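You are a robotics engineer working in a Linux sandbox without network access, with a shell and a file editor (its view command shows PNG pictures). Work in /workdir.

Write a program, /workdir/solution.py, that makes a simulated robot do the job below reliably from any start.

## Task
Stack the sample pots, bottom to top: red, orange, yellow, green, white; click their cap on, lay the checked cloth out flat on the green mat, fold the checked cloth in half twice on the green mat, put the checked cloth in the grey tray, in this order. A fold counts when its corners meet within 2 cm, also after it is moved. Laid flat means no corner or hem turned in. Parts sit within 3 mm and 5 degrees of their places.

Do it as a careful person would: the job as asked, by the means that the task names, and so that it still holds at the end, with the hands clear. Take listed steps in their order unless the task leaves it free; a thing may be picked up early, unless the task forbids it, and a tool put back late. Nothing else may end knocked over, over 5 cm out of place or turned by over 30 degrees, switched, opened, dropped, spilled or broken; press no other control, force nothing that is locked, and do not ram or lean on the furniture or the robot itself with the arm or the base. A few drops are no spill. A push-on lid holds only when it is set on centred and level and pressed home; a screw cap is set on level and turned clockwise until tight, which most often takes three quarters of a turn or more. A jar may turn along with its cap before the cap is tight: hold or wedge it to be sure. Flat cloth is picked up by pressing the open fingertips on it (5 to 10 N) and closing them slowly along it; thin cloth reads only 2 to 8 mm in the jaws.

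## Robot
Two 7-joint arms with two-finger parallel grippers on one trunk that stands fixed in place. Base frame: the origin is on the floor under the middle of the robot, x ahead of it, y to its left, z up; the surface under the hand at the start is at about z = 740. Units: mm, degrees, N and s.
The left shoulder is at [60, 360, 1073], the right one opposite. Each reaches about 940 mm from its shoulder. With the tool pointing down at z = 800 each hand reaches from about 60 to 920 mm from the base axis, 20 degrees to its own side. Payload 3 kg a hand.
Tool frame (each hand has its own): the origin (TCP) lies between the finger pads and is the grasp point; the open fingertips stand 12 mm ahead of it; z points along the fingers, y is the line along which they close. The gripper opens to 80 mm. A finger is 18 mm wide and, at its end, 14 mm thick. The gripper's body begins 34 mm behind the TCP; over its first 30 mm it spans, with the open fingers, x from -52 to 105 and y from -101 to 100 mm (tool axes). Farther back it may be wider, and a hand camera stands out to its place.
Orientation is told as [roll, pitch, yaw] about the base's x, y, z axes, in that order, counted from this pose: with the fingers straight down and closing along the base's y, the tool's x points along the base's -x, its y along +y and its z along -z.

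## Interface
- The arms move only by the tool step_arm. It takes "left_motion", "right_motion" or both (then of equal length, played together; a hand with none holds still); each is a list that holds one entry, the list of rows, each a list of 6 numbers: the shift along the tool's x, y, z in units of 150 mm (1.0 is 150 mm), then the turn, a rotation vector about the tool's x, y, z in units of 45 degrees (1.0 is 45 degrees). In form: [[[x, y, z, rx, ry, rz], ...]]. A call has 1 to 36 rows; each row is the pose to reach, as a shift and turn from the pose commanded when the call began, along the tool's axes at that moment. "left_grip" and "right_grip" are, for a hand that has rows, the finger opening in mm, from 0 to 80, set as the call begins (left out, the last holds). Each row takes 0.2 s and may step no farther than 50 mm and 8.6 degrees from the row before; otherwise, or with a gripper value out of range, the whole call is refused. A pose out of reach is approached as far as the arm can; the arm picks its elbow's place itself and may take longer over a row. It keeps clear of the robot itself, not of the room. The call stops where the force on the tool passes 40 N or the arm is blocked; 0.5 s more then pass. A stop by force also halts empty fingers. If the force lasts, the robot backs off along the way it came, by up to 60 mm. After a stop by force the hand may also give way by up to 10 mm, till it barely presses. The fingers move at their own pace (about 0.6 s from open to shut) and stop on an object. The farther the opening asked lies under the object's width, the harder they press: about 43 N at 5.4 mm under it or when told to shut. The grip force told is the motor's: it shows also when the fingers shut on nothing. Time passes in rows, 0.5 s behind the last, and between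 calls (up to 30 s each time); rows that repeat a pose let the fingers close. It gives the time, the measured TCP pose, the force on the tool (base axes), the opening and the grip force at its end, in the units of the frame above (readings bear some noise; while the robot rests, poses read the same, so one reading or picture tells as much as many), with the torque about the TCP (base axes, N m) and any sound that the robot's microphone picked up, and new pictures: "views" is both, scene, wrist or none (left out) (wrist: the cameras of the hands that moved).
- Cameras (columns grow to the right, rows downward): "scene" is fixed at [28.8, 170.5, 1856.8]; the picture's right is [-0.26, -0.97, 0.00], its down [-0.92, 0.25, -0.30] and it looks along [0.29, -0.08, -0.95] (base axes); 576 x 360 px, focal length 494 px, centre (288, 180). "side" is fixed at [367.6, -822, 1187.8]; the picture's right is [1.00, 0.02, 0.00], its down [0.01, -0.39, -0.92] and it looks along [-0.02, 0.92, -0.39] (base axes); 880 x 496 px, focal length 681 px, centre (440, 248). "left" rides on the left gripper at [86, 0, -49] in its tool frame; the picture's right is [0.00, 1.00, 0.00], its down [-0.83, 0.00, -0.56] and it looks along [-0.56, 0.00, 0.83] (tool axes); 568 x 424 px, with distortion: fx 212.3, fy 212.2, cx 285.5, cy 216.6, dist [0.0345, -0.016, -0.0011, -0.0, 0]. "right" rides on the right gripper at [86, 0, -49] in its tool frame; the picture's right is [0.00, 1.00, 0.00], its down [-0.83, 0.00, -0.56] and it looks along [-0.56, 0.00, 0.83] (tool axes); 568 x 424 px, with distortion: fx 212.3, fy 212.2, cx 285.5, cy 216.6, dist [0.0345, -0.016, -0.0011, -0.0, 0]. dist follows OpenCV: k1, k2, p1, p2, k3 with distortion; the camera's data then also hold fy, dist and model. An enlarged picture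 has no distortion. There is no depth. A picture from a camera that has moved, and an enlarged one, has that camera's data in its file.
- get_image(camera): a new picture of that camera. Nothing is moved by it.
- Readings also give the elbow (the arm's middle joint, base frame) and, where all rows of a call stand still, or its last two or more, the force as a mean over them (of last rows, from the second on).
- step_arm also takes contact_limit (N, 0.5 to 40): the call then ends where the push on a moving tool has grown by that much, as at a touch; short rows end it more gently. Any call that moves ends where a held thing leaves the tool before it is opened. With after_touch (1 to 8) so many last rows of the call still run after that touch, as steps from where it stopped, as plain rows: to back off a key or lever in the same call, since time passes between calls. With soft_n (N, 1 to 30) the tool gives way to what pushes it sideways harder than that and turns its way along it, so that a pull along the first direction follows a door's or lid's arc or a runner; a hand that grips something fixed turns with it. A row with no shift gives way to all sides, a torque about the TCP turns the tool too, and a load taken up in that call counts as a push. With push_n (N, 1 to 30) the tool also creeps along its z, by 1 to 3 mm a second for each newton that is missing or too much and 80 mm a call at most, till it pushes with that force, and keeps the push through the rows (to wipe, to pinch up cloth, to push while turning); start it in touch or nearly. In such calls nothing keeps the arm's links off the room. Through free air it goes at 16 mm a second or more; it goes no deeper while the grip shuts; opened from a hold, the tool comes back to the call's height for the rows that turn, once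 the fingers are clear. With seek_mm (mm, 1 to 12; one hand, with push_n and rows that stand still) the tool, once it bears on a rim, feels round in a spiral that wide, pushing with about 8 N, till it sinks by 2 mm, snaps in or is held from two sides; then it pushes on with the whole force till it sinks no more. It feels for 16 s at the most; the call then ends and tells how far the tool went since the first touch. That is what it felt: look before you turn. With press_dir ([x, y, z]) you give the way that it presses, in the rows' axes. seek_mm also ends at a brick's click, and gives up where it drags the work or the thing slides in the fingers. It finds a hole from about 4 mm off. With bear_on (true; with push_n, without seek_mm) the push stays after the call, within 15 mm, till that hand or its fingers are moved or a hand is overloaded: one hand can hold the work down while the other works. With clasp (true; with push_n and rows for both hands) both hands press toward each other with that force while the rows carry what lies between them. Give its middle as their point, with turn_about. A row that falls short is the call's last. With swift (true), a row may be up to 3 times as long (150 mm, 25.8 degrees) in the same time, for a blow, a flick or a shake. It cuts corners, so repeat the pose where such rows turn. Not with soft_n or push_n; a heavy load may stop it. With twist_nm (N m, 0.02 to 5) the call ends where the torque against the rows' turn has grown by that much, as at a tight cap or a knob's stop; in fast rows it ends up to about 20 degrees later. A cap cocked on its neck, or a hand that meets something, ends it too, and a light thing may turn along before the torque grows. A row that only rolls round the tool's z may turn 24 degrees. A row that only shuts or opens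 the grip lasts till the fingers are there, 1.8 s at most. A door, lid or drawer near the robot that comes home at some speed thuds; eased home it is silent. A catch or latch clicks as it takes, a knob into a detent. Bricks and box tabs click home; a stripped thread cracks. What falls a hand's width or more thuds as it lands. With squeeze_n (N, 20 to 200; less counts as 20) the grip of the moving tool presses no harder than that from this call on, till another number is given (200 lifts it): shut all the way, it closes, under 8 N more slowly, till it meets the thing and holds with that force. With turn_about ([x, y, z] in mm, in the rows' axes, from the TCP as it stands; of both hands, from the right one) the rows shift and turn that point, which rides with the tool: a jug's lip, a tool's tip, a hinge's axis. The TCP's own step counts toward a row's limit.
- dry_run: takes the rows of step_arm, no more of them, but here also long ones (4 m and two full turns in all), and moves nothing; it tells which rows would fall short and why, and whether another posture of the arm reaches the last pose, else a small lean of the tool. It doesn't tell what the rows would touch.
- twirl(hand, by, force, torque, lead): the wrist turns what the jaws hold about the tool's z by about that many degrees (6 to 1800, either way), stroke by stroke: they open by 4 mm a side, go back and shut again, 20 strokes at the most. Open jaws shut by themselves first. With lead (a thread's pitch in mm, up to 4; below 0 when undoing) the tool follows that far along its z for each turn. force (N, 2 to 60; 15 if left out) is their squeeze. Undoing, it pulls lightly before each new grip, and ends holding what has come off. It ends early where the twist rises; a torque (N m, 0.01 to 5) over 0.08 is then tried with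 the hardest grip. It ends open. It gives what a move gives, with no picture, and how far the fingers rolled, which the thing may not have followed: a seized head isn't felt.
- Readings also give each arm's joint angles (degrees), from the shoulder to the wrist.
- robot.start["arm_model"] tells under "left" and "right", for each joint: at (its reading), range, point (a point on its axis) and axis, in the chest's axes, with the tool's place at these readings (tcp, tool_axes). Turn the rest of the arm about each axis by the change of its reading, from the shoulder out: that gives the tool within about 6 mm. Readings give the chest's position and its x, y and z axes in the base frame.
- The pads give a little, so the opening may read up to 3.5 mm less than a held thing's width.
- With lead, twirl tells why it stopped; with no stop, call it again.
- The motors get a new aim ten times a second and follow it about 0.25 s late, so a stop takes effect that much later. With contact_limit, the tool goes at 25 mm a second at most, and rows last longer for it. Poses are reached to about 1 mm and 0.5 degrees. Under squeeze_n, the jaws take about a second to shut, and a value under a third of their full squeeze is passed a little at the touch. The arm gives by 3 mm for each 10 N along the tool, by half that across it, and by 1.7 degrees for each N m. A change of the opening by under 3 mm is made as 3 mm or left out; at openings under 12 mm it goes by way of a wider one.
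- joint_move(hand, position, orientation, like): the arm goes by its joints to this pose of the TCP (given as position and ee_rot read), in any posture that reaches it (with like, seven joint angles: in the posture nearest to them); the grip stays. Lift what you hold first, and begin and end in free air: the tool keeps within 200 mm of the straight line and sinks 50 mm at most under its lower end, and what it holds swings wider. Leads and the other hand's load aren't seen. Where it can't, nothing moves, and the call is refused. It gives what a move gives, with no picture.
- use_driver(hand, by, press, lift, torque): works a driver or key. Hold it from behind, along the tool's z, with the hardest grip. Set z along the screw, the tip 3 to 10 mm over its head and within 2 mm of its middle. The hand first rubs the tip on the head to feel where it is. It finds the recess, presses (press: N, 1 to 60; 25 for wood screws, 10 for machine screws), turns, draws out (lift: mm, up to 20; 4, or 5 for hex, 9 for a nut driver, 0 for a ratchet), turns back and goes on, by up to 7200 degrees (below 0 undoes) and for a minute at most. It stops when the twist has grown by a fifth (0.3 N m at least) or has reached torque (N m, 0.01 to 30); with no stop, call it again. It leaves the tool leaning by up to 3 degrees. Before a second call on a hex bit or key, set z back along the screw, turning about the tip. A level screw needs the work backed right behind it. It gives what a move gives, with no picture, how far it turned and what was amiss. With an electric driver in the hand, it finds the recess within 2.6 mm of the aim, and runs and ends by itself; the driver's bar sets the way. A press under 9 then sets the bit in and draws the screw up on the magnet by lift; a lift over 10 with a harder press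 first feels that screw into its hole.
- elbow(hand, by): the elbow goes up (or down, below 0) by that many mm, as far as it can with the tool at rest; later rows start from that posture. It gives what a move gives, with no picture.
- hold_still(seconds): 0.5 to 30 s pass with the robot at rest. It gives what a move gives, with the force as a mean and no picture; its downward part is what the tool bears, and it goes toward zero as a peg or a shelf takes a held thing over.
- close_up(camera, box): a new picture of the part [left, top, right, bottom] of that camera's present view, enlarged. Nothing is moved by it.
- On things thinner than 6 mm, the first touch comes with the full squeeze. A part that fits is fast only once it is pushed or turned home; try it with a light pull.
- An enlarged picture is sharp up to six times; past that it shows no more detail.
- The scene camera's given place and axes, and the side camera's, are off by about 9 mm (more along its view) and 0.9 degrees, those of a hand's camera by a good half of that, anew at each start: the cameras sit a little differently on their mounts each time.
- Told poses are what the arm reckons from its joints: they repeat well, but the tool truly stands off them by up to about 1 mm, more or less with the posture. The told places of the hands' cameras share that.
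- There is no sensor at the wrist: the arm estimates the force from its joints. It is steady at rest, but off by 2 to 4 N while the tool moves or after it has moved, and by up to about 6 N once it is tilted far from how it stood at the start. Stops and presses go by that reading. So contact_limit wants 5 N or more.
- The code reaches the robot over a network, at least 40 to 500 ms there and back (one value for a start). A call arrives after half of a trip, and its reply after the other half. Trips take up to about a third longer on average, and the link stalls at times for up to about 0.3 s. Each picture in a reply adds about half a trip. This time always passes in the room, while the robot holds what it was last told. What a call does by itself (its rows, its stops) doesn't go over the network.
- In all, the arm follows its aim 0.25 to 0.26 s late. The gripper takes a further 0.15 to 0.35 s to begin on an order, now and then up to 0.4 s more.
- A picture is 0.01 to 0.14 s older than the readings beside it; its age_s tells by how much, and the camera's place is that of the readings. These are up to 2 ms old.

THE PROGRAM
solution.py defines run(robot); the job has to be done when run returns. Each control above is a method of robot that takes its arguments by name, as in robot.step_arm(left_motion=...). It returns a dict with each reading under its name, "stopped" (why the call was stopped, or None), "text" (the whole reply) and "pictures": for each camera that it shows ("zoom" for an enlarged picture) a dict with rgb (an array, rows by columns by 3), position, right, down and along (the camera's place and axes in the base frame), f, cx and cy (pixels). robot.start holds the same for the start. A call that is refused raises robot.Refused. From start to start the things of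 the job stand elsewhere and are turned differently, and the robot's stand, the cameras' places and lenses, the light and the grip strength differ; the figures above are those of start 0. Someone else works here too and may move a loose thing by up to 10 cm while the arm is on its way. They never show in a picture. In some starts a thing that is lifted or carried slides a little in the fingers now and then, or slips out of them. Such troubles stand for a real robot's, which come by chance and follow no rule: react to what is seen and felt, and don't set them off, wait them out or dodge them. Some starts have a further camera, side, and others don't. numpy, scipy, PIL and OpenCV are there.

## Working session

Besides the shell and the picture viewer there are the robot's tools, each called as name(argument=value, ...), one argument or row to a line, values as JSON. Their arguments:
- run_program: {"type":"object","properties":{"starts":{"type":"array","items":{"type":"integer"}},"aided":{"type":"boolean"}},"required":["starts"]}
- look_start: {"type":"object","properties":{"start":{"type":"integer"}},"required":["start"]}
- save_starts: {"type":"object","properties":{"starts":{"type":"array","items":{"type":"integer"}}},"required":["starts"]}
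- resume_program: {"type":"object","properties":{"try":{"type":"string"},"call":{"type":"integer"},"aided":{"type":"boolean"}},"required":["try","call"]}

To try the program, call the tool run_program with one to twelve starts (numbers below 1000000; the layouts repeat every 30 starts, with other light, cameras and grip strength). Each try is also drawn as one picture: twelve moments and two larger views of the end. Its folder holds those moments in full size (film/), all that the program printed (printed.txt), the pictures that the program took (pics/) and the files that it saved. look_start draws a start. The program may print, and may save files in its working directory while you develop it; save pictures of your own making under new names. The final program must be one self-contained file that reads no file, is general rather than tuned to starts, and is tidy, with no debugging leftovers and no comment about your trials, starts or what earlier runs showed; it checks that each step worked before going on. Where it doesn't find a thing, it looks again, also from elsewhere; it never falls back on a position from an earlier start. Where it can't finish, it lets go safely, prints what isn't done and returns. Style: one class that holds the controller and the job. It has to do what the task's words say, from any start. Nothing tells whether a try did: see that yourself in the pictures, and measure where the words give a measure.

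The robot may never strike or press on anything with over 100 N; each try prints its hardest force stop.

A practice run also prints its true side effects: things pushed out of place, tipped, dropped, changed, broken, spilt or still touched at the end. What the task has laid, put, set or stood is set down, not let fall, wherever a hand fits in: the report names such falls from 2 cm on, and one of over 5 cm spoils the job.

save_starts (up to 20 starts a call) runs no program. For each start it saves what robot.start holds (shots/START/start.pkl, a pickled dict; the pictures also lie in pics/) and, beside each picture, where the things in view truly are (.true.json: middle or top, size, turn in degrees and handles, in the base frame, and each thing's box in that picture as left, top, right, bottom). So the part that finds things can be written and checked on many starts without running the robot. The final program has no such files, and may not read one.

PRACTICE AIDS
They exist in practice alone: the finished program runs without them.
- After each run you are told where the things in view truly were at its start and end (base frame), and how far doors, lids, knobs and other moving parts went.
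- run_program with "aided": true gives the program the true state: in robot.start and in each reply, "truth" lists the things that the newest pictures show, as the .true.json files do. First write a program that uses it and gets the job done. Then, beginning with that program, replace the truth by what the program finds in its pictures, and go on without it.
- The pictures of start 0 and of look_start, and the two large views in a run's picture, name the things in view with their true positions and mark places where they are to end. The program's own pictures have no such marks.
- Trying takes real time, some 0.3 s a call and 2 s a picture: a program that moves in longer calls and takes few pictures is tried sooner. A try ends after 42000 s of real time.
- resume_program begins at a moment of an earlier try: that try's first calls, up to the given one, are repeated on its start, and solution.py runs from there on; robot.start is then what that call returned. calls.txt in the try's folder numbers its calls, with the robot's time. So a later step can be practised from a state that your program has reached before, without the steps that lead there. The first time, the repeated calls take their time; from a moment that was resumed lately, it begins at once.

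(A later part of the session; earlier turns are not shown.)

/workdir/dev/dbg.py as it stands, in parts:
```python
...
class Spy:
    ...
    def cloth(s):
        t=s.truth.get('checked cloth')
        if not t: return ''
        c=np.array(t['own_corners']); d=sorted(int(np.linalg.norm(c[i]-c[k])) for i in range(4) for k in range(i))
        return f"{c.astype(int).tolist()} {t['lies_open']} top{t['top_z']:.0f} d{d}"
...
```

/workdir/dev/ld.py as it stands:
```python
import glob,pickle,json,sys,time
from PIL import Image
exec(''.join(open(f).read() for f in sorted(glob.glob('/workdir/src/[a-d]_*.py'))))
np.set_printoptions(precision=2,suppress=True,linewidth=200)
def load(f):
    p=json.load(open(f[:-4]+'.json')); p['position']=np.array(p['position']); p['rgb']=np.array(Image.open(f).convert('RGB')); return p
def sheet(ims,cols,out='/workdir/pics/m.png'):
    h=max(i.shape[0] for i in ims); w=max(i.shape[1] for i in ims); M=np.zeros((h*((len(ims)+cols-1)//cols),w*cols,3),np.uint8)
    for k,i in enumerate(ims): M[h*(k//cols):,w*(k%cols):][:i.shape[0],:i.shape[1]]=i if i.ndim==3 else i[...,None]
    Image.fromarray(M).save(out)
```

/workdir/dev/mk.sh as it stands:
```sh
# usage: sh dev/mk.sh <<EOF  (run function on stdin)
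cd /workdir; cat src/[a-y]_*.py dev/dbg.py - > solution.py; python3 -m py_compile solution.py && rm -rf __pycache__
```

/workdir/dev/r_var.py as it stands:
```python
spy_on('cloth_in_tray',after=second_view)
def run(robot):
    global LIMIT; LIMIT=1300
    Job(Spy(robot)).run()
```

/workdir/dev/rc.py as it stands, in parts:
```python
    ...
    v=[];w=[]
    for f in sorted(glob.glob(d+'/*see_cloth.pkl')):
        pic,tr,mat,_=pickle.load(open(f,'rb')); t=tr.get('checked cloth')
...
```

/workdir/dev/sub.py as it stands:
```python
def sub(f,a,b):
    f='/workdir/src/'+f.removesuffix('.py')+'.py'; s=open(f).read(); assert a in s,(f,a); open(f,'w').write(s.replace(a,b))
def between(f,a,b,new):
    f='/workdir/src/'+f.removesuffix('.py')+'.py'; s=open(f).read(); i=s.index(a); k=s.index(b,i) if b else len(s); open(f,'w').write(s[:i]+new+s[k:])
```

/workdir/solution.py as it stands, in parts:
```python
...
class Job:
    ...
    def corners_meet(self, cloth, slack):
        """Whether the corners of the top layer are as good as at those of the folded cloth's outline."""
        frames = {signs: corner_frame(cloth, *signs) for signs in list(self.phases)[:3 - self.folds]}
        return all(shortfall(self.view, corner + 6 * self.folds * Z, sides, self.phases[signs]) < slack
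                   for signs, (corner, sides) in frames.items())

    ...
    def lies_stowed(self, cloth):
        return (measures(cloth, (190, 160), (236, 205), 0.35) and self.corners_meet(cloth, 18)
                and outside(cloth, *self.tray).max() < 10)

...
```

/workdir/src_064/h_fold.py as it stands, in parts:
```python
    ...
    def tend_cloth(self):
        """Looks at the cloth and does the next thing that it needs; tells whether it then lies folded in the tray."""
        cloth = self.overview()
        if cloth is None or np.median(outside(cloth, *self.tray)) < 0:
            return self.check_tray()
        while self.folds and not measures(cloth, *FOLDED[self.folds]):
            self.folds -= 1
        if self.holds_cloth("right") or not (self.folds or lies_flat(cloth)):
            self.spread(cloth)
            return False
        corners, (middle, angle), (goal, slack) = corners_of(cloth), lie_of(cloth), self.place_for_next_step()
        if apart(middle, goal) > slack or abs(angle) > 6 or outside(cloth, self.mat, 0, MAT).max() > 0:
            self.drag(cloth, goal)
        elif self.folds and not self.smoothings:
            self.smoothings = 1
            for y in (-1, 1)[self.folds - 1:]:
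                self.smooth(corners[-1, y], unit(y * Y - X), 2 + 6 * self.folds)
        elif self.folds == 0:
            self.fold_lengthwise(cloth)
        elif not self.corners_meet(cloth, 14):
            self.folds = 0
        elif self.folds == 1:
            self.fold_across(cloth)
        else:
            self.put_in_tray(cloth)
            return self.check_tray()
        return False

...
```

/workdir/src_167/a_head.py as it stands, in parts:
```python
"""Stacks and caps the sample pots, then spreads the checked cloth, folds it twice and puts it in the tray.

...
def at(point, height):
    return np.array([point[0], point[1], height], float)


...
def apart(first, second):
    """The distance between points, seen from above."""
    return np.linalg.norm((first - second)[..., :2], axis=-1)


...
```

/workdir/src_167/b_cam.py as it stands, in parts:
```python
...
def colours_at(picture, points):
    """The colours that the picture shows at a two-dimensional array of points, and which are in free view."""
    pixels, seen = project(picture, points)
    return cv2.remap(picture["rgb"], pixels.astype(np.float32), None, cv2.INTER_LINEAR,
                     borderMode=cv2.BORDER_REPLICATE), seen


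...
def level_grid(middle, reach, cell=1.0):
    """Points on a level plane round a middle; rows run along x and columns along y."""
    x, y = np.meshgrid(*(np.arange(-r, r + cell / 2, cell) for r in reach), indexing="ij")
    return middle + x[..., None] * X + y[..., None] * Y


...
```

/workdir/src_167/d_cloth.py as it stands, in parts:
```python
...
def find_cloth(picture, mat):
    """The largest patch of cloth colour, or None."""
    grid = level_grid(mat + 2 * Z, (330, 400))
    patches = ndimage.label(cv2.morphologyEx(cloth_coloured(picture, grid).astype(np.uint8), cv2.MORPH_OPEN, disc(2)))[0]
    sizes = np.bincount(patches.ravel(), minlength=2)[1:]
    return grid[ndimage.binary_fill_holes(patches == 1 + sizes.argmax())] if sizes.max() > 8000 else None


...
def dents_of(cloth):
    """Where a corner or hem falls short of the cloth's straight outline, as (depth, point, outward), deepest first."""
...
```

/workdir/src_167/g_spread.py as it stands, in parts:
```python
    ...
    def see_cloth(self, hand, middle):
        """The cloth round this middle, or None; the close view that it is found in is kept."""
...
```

View /workdir/pics/m.png

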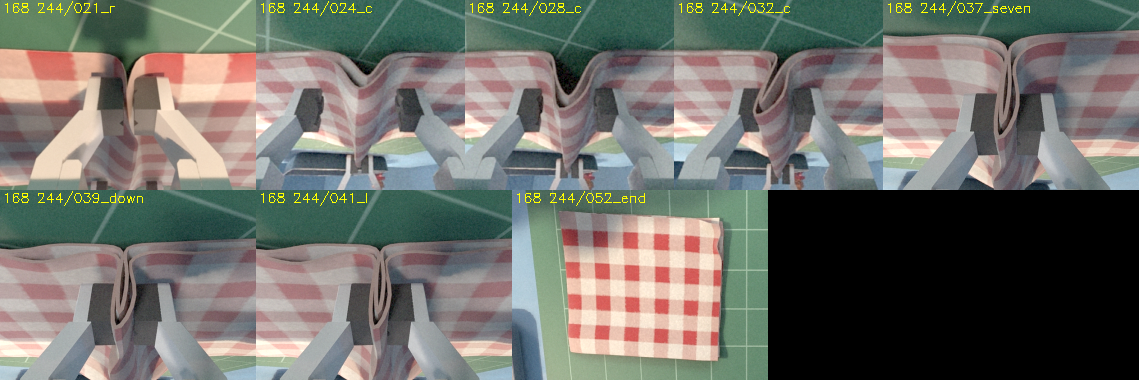

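```bash
cd /workdir; cat dev/ov.py; python3 dev/ev.py runs/156_start25[0-5] | sed -E 's/#[0-9]+uncurl:F[0-9]+ //g' | cut -c1-800
```

```text
exec(open('/workdir/dev/ld.py').read())
# usage: ov.py cols run_start:n ...  rectified overview with found outline and true corners
ims=[]
for a in sys.argv[2:]:
  d,*ns=a.split(':'); num=lambda f:int(f.split('/')[-1].split('_')[0])
  fs=sorted(glob.glob('runs/'+d.replace('_','_start')+'/*.pkl'),key=num)
  for n in map(int,ns):
    f=[f for f in fs if num(f)<=n][-1]; pic,tr,mat,_=pickle.load(open(f,'rb'))
    g=level_grid(mat+2*Z,(260,310)); rgb=colours_at(pic,g)[0].astype(np.uint8).copy(); c=find_cloth(pic,mat)
    px=lambda p:tuple(int(v) for v in np.unravel_index(apart(g,np.array(p,float)).argmin(),g.shape[:2])[::-1])
    m=(cKDTree(c[:,:2]).query(g[...,:2],distance_upper_bound=1)[0]<.9).astype(np.uint8)
    cv2.drawContours(rgb,cv2.findContours(m,cv2.RETR_LIST,cv2.CHAIN_APPROX_NONE)[0],-1,(0,0,255),1)
    for p in corners_of(c).values(): cv2.circle(rgb,px(p),3,(255,255,0),1)
    cv2.putText(rgb,f'{d[4:]}#{num(f)}',(2,14),0,.5,(255,255,0)); ims.append(rgb)
sheet(ims,int(sys.argv[1]))
156_start250 #26! stopped in row 4 (right hand): the force o |#164 (19) fl cast#182 (42) (48) (50) sp480 (57) fl sp387 (64) fl sp478 (35) fl cast#282 (48) sp481 (52) fl swap#312 sp369 (88) lay#338 sp369 (99) u u (98) s (98) s (99) lay#405 sp368 (100) u u (98) s s (99) s (99) insp#472 (99) (99) u u (99) insp#499 (99) (99) (99) FOLD1#508 (51) sf7 sf5 FOLD2#545 (26 m23) sf16 s (26 m19) sf15 dr (26 m19) sf15 PUT#611 (26 m19) sf11 #643DONE 1148.6
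156_start251 #93! the white part is not in the jaws |#137 (18) fl cast#155 (41) (60) sp483 (55) fl sp318 (89) fl sp360 (83) lay#248 sp368 (99) u u (99) s s s (100) s (100) lay#322 sp369 (100) u u (99) s (99) dr (99) insp#399 (99) (99) u u (100) s (100) insp#433 (100) (100) u (100) FOLD1#451 #478hang_and_trail:OOR (50) sf5 sf6 FOLD2#488 #535! the ridge did not reach the left hand (18) shake_out#544 (17) fl cast#586 (41) sp481 (51) fl sp339 (85) fl sp372 (65) fl sp480 #677GIVEUP practice time is over
156_start252 |#142 (18) fl cast#173 (26) (24) sp332 (31) fl sp313 (46) fl sp411 (38) fl cast#266 (43) (41) (32) (38) #292! no second corner came to lie open (39) fl cast#314 (39) (53) sp482 (50) fl sp382 (84) lay#372 sp369 (97) u u (100) s (100) s (100) dr (100) insp#443 (100) (100) u u u u (98) insp#488 (98) (98) u (100) FOLD1#506 (50) sf7 sf8 FOLD2#543 #582! the ridge did not reach the left hand (15) shake_out#591 (17) fl cast#633 (16) (13) #647! no second corner came to lie open (14) fl cast#669 (13) (19) (20) #688! no second corner came to lie open (22) fl cast#710 (21) (28) sp298 (28) fl sp344 #763GIVEUP practice time is over
156_start253 |#142 (24) fl #157gather:F51 cast#160 (50) sp483 (53) fl sp395 (89) lay#212 sp370 (100) u u (100) s s (100) s s (100) lay#287 sp368 (100) u u (100) insp#336 (100) (100) (100) FOLD1#345 (51) sf6 sf6 FOLD2#382 (27 m16) sf15 s (27 m16) sf15 dr (26 m15) sf15 PUT#446 (26 m15) sf12 #478DONE 842.7
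156_start254 |#142 (19) fl cast#160 (47) (42) (55) sp482 (54) fl sp385 (84) lay#224 sp369 (100) u u (100) s s (100) s s (100) lay#299 sp370 (100) u u (100) s s (100) insp#359 (100) (100) u u (100) s (100) insp#393 (100) (100) (100) FOLD1#402 (51) sf7 sf3 FOLD2#439 #486! the ridge did not reach the left hand (17) shake_out#495 (16) fl cast#537 (43) sp479 (39) fl swap#567 sp301 (73) tips#593 sp327 (81) u u (80) fl cast#659 (24) (24) sp311 (52) fl sp428 (56) fl sp427 #734GIVEUP practice time is over
156_start255 |#156 (18) fl cast#174 (40) sp480 (61) fl swap#204 #217gather:F50 sp406 (68) fl sp327 (97) fl cast#265 (43) (47) sp483 (54) fl sp393 (93) lay#324 sp369 (99) u u (99) s s (100) s s (100) insp#395 (100) (100) u (100) insp#413 (100) (100) (100) FOLD1#422 (51) sf4 sf6 FOLD2#459 (26 m18) sf13 s (26 m19) sf13 dr (26 m19) sf14 PUT#525 (26 m17) sf11 #557DONE 1039.1
```

```bash
cd /workdir; cat dev/ld.py; cat > dev/wd.py <<'EOF'
exec(open('/workdir/dev/ld.py').read())
# usage: wd.py run_start:n ...  the worst dent at n, in the last four overviews
ims=[]
for a in sys.argv[1:]:
  d,*ns=a.split(':'); num=lambda f:int(f.split('/')[-1].split('_')[0])
  fs=sorted(glob.glob('runs/'+d.replace('_','_start')+'/*see_cloth.pkl'),key=num)
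  for n in map(int,ns):
    F=[f for f in fs if num(f)<=n+2][::-2][:4]; pic,tr,mat,_=pickle.load(open(F[0],'rb')); dent=dents_of(find_cloth(pic,mat))[0]
    for f in F[::-1]:
      pic,tr,mat,_=pickle.load(open(f,'rb')); c=find_cloth(pic,mat); D=min(dents_of(c),key=lambda e:apart(e[1],dent[1]))
      g=level_grid(at(dent[1]-28*dent[2],742),(52,52),1/3); rgb=colours_at(pic,g)[0].astype(np.uint8).copy()
      px=lambda p:tuple(int(v) for v in np.unravel_index(apart(g,np.array(p,float)).argmin(),g.shape[:2])[::-1])
      q=min(tr['checked cloth']['own_corners'],key=lambda q:apart(np.array(q),dent[1]))
      cv2.circle(rgb,px(D[1]),3,(255,255,0),1); cv2.circle(rgb,px(q),3,(0,255,255),1)
      cv2.putText(rgb,f'{d[4:]}#{num(f)} d{D[0]:.0f} z{q[2]:.0f} {dent[2][:2].round()}',(2,20),0,.7,(255,255,0),2); ims.append(rgb)
sheet(ims,8)
EOF
python3 dev/wd.py 156_244:589 156_245:494:569 156_249:304:671 156_247:662 156_250:405 156_251:322 156_253:287 156_254:299
```

```text
import glob,pickle,json,sys,time
from PIL import Image
exec(''.join(open(f).read() for f in sorted(glob.glob('/workdir/src/[a-d]_*.py'))))
np.set_printoptions(precision=2,suppress=True,linewidth=200)
def load(f):
    p=json.load(open(f[:-4]+'.json')); p['position']=np.array(p['position']); p['rgb']=np.array(Image.open(f).convert('RGB')); return p
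def sheet(ims,cols,out='/workdir/pics/m.png'):
    h=max(i.shape[0] for i in ims); w=max(i.shape[1] for i in ims); M=np.zeros((h*((len(ims)+cols-1)//cols),w*cols,3),np.uint8)
    for k,i in enumerate(ims): M[h*(k//cols):,w*(k%cols):][:i.shape[0],:i.shape[1]]=i if i.ndim==3 else i[...,None]
    Image.fromarray(M).save(out)
```

View /workdir/pics/m.png

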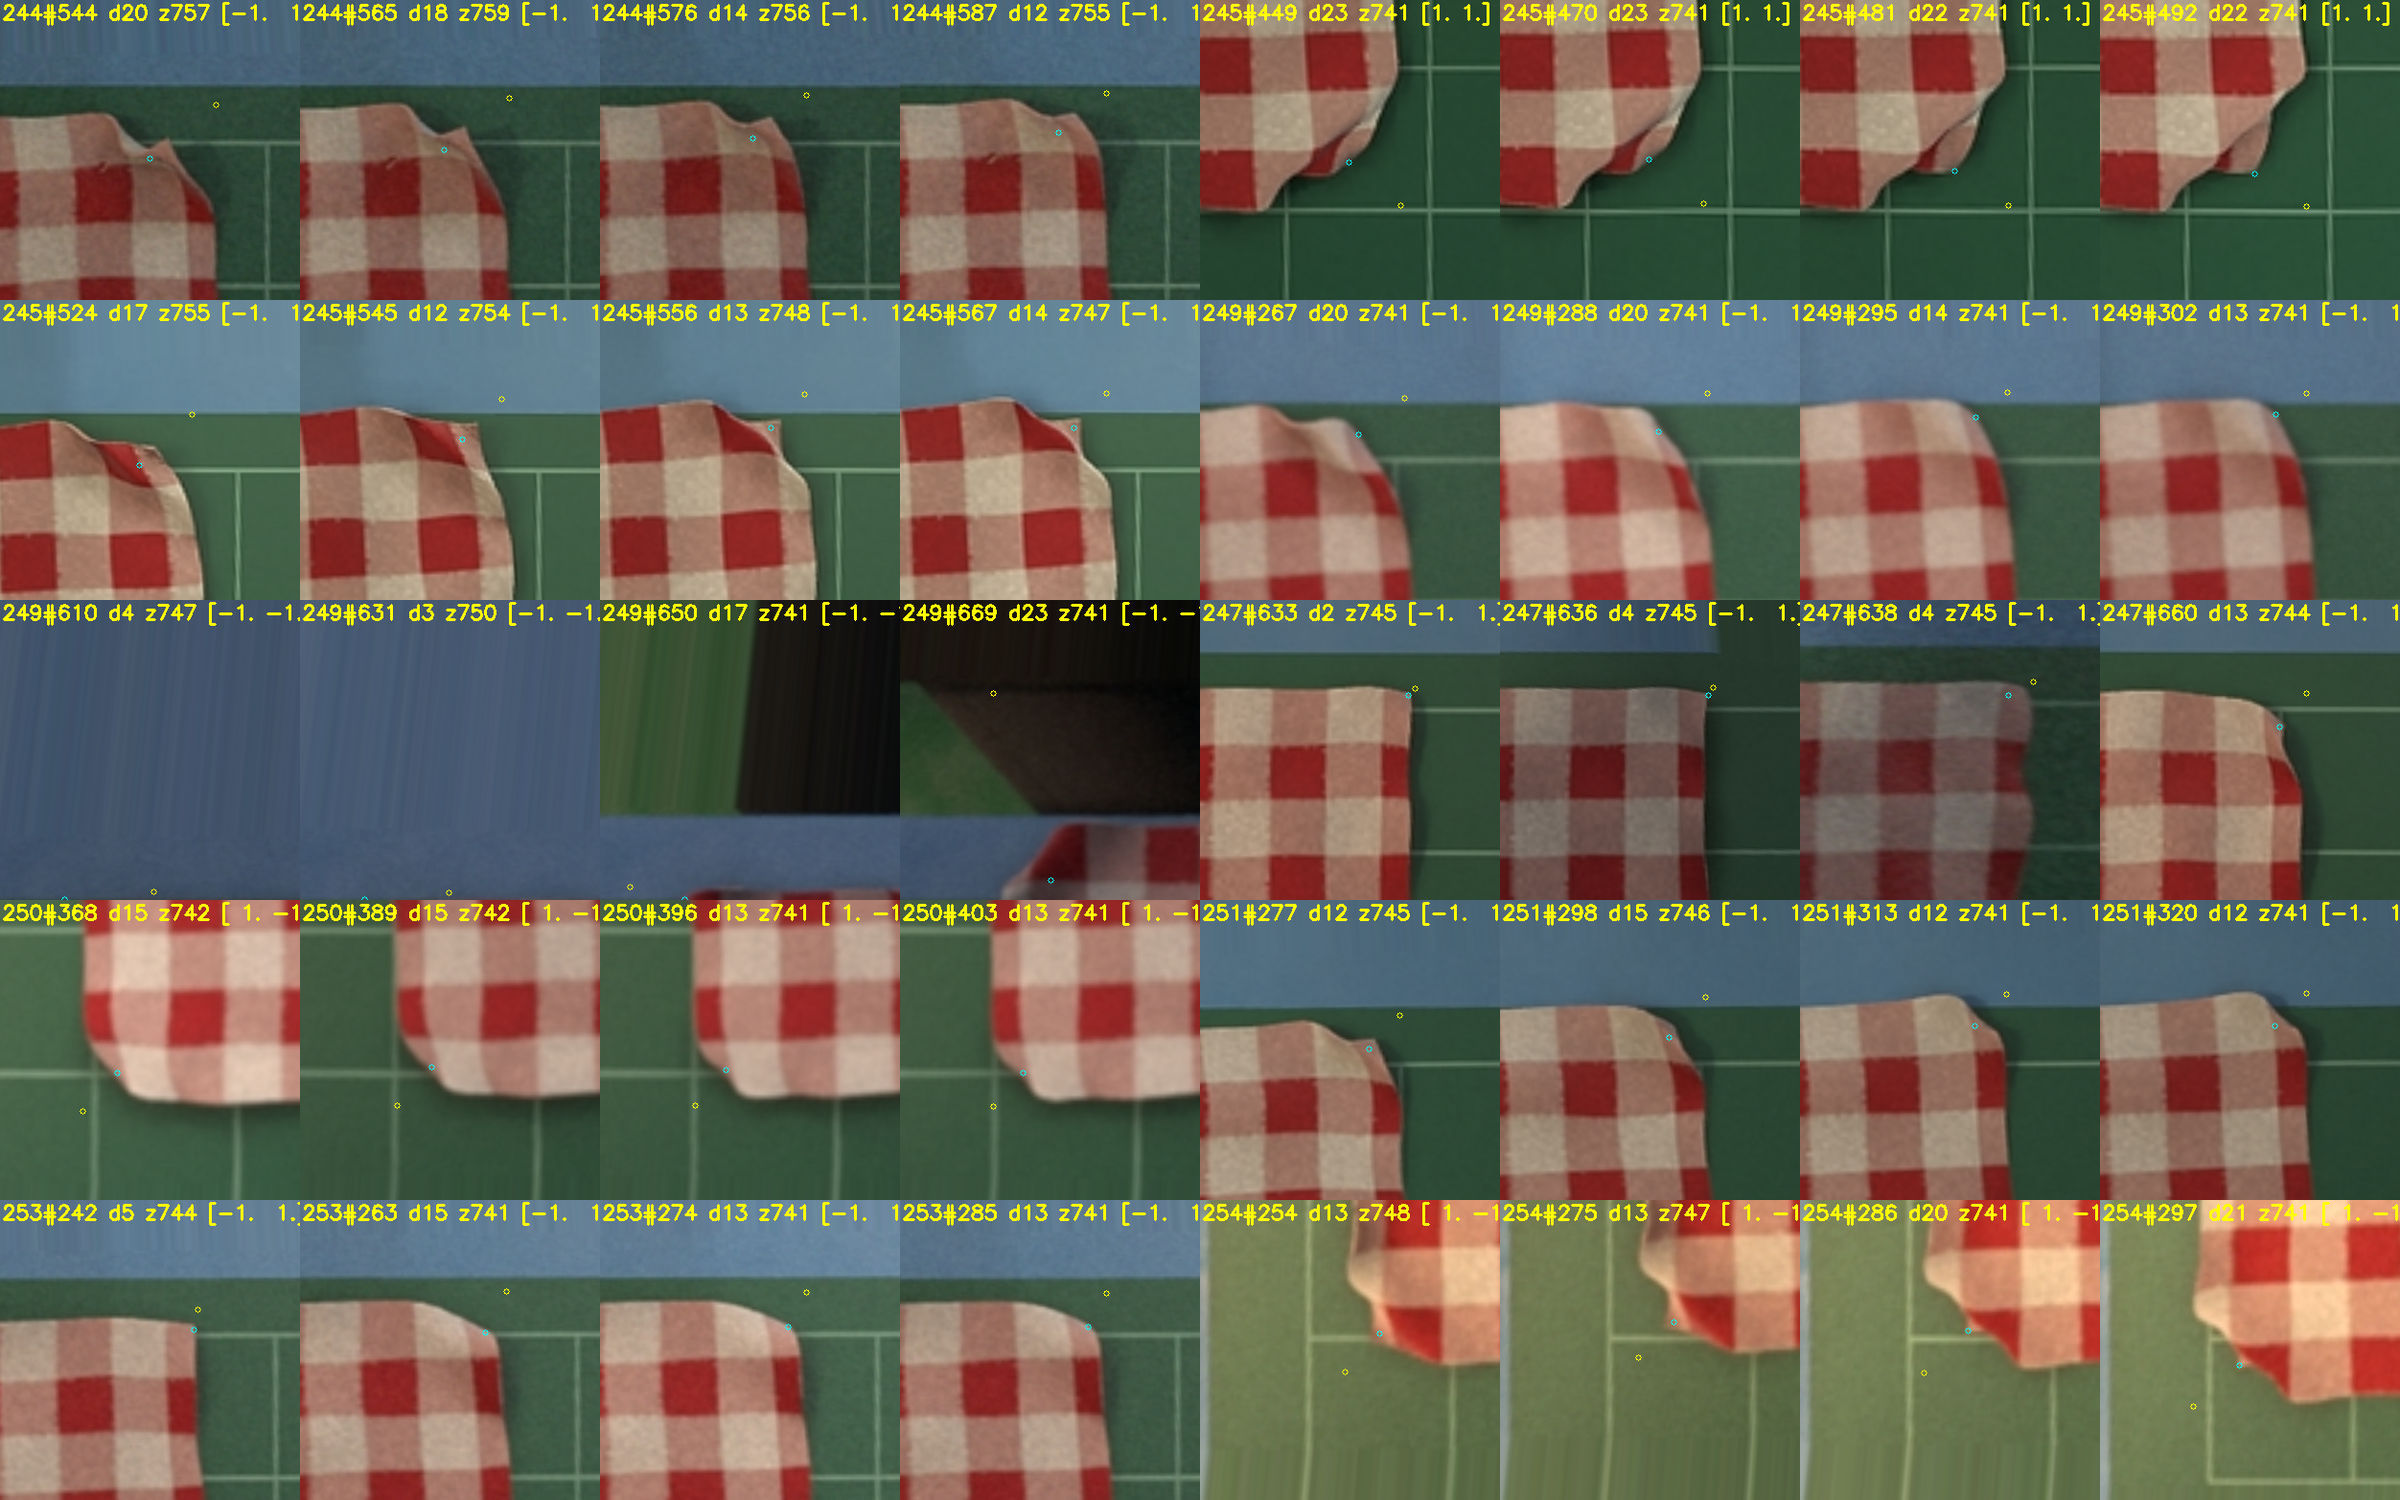

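```bash
cd /workdir; python3 - <<'EOF'
exec(open('dev/sub.py').read())
sub('h_fold','self.corners_meet(cloth, 18)','self.corners_meet(cloth, 14)')
EOF
sed -i 's/LIMIT=1300/LIMIT=1250/' dev/r_var.py; sh dev/mk.sh < dev/r_var.py; python3 -m pyflakes solution.py 2>/dev/null | head; df -h /workdir | tail -1
```

```text
/dev/vda        252G   18G   64G  22% /
```

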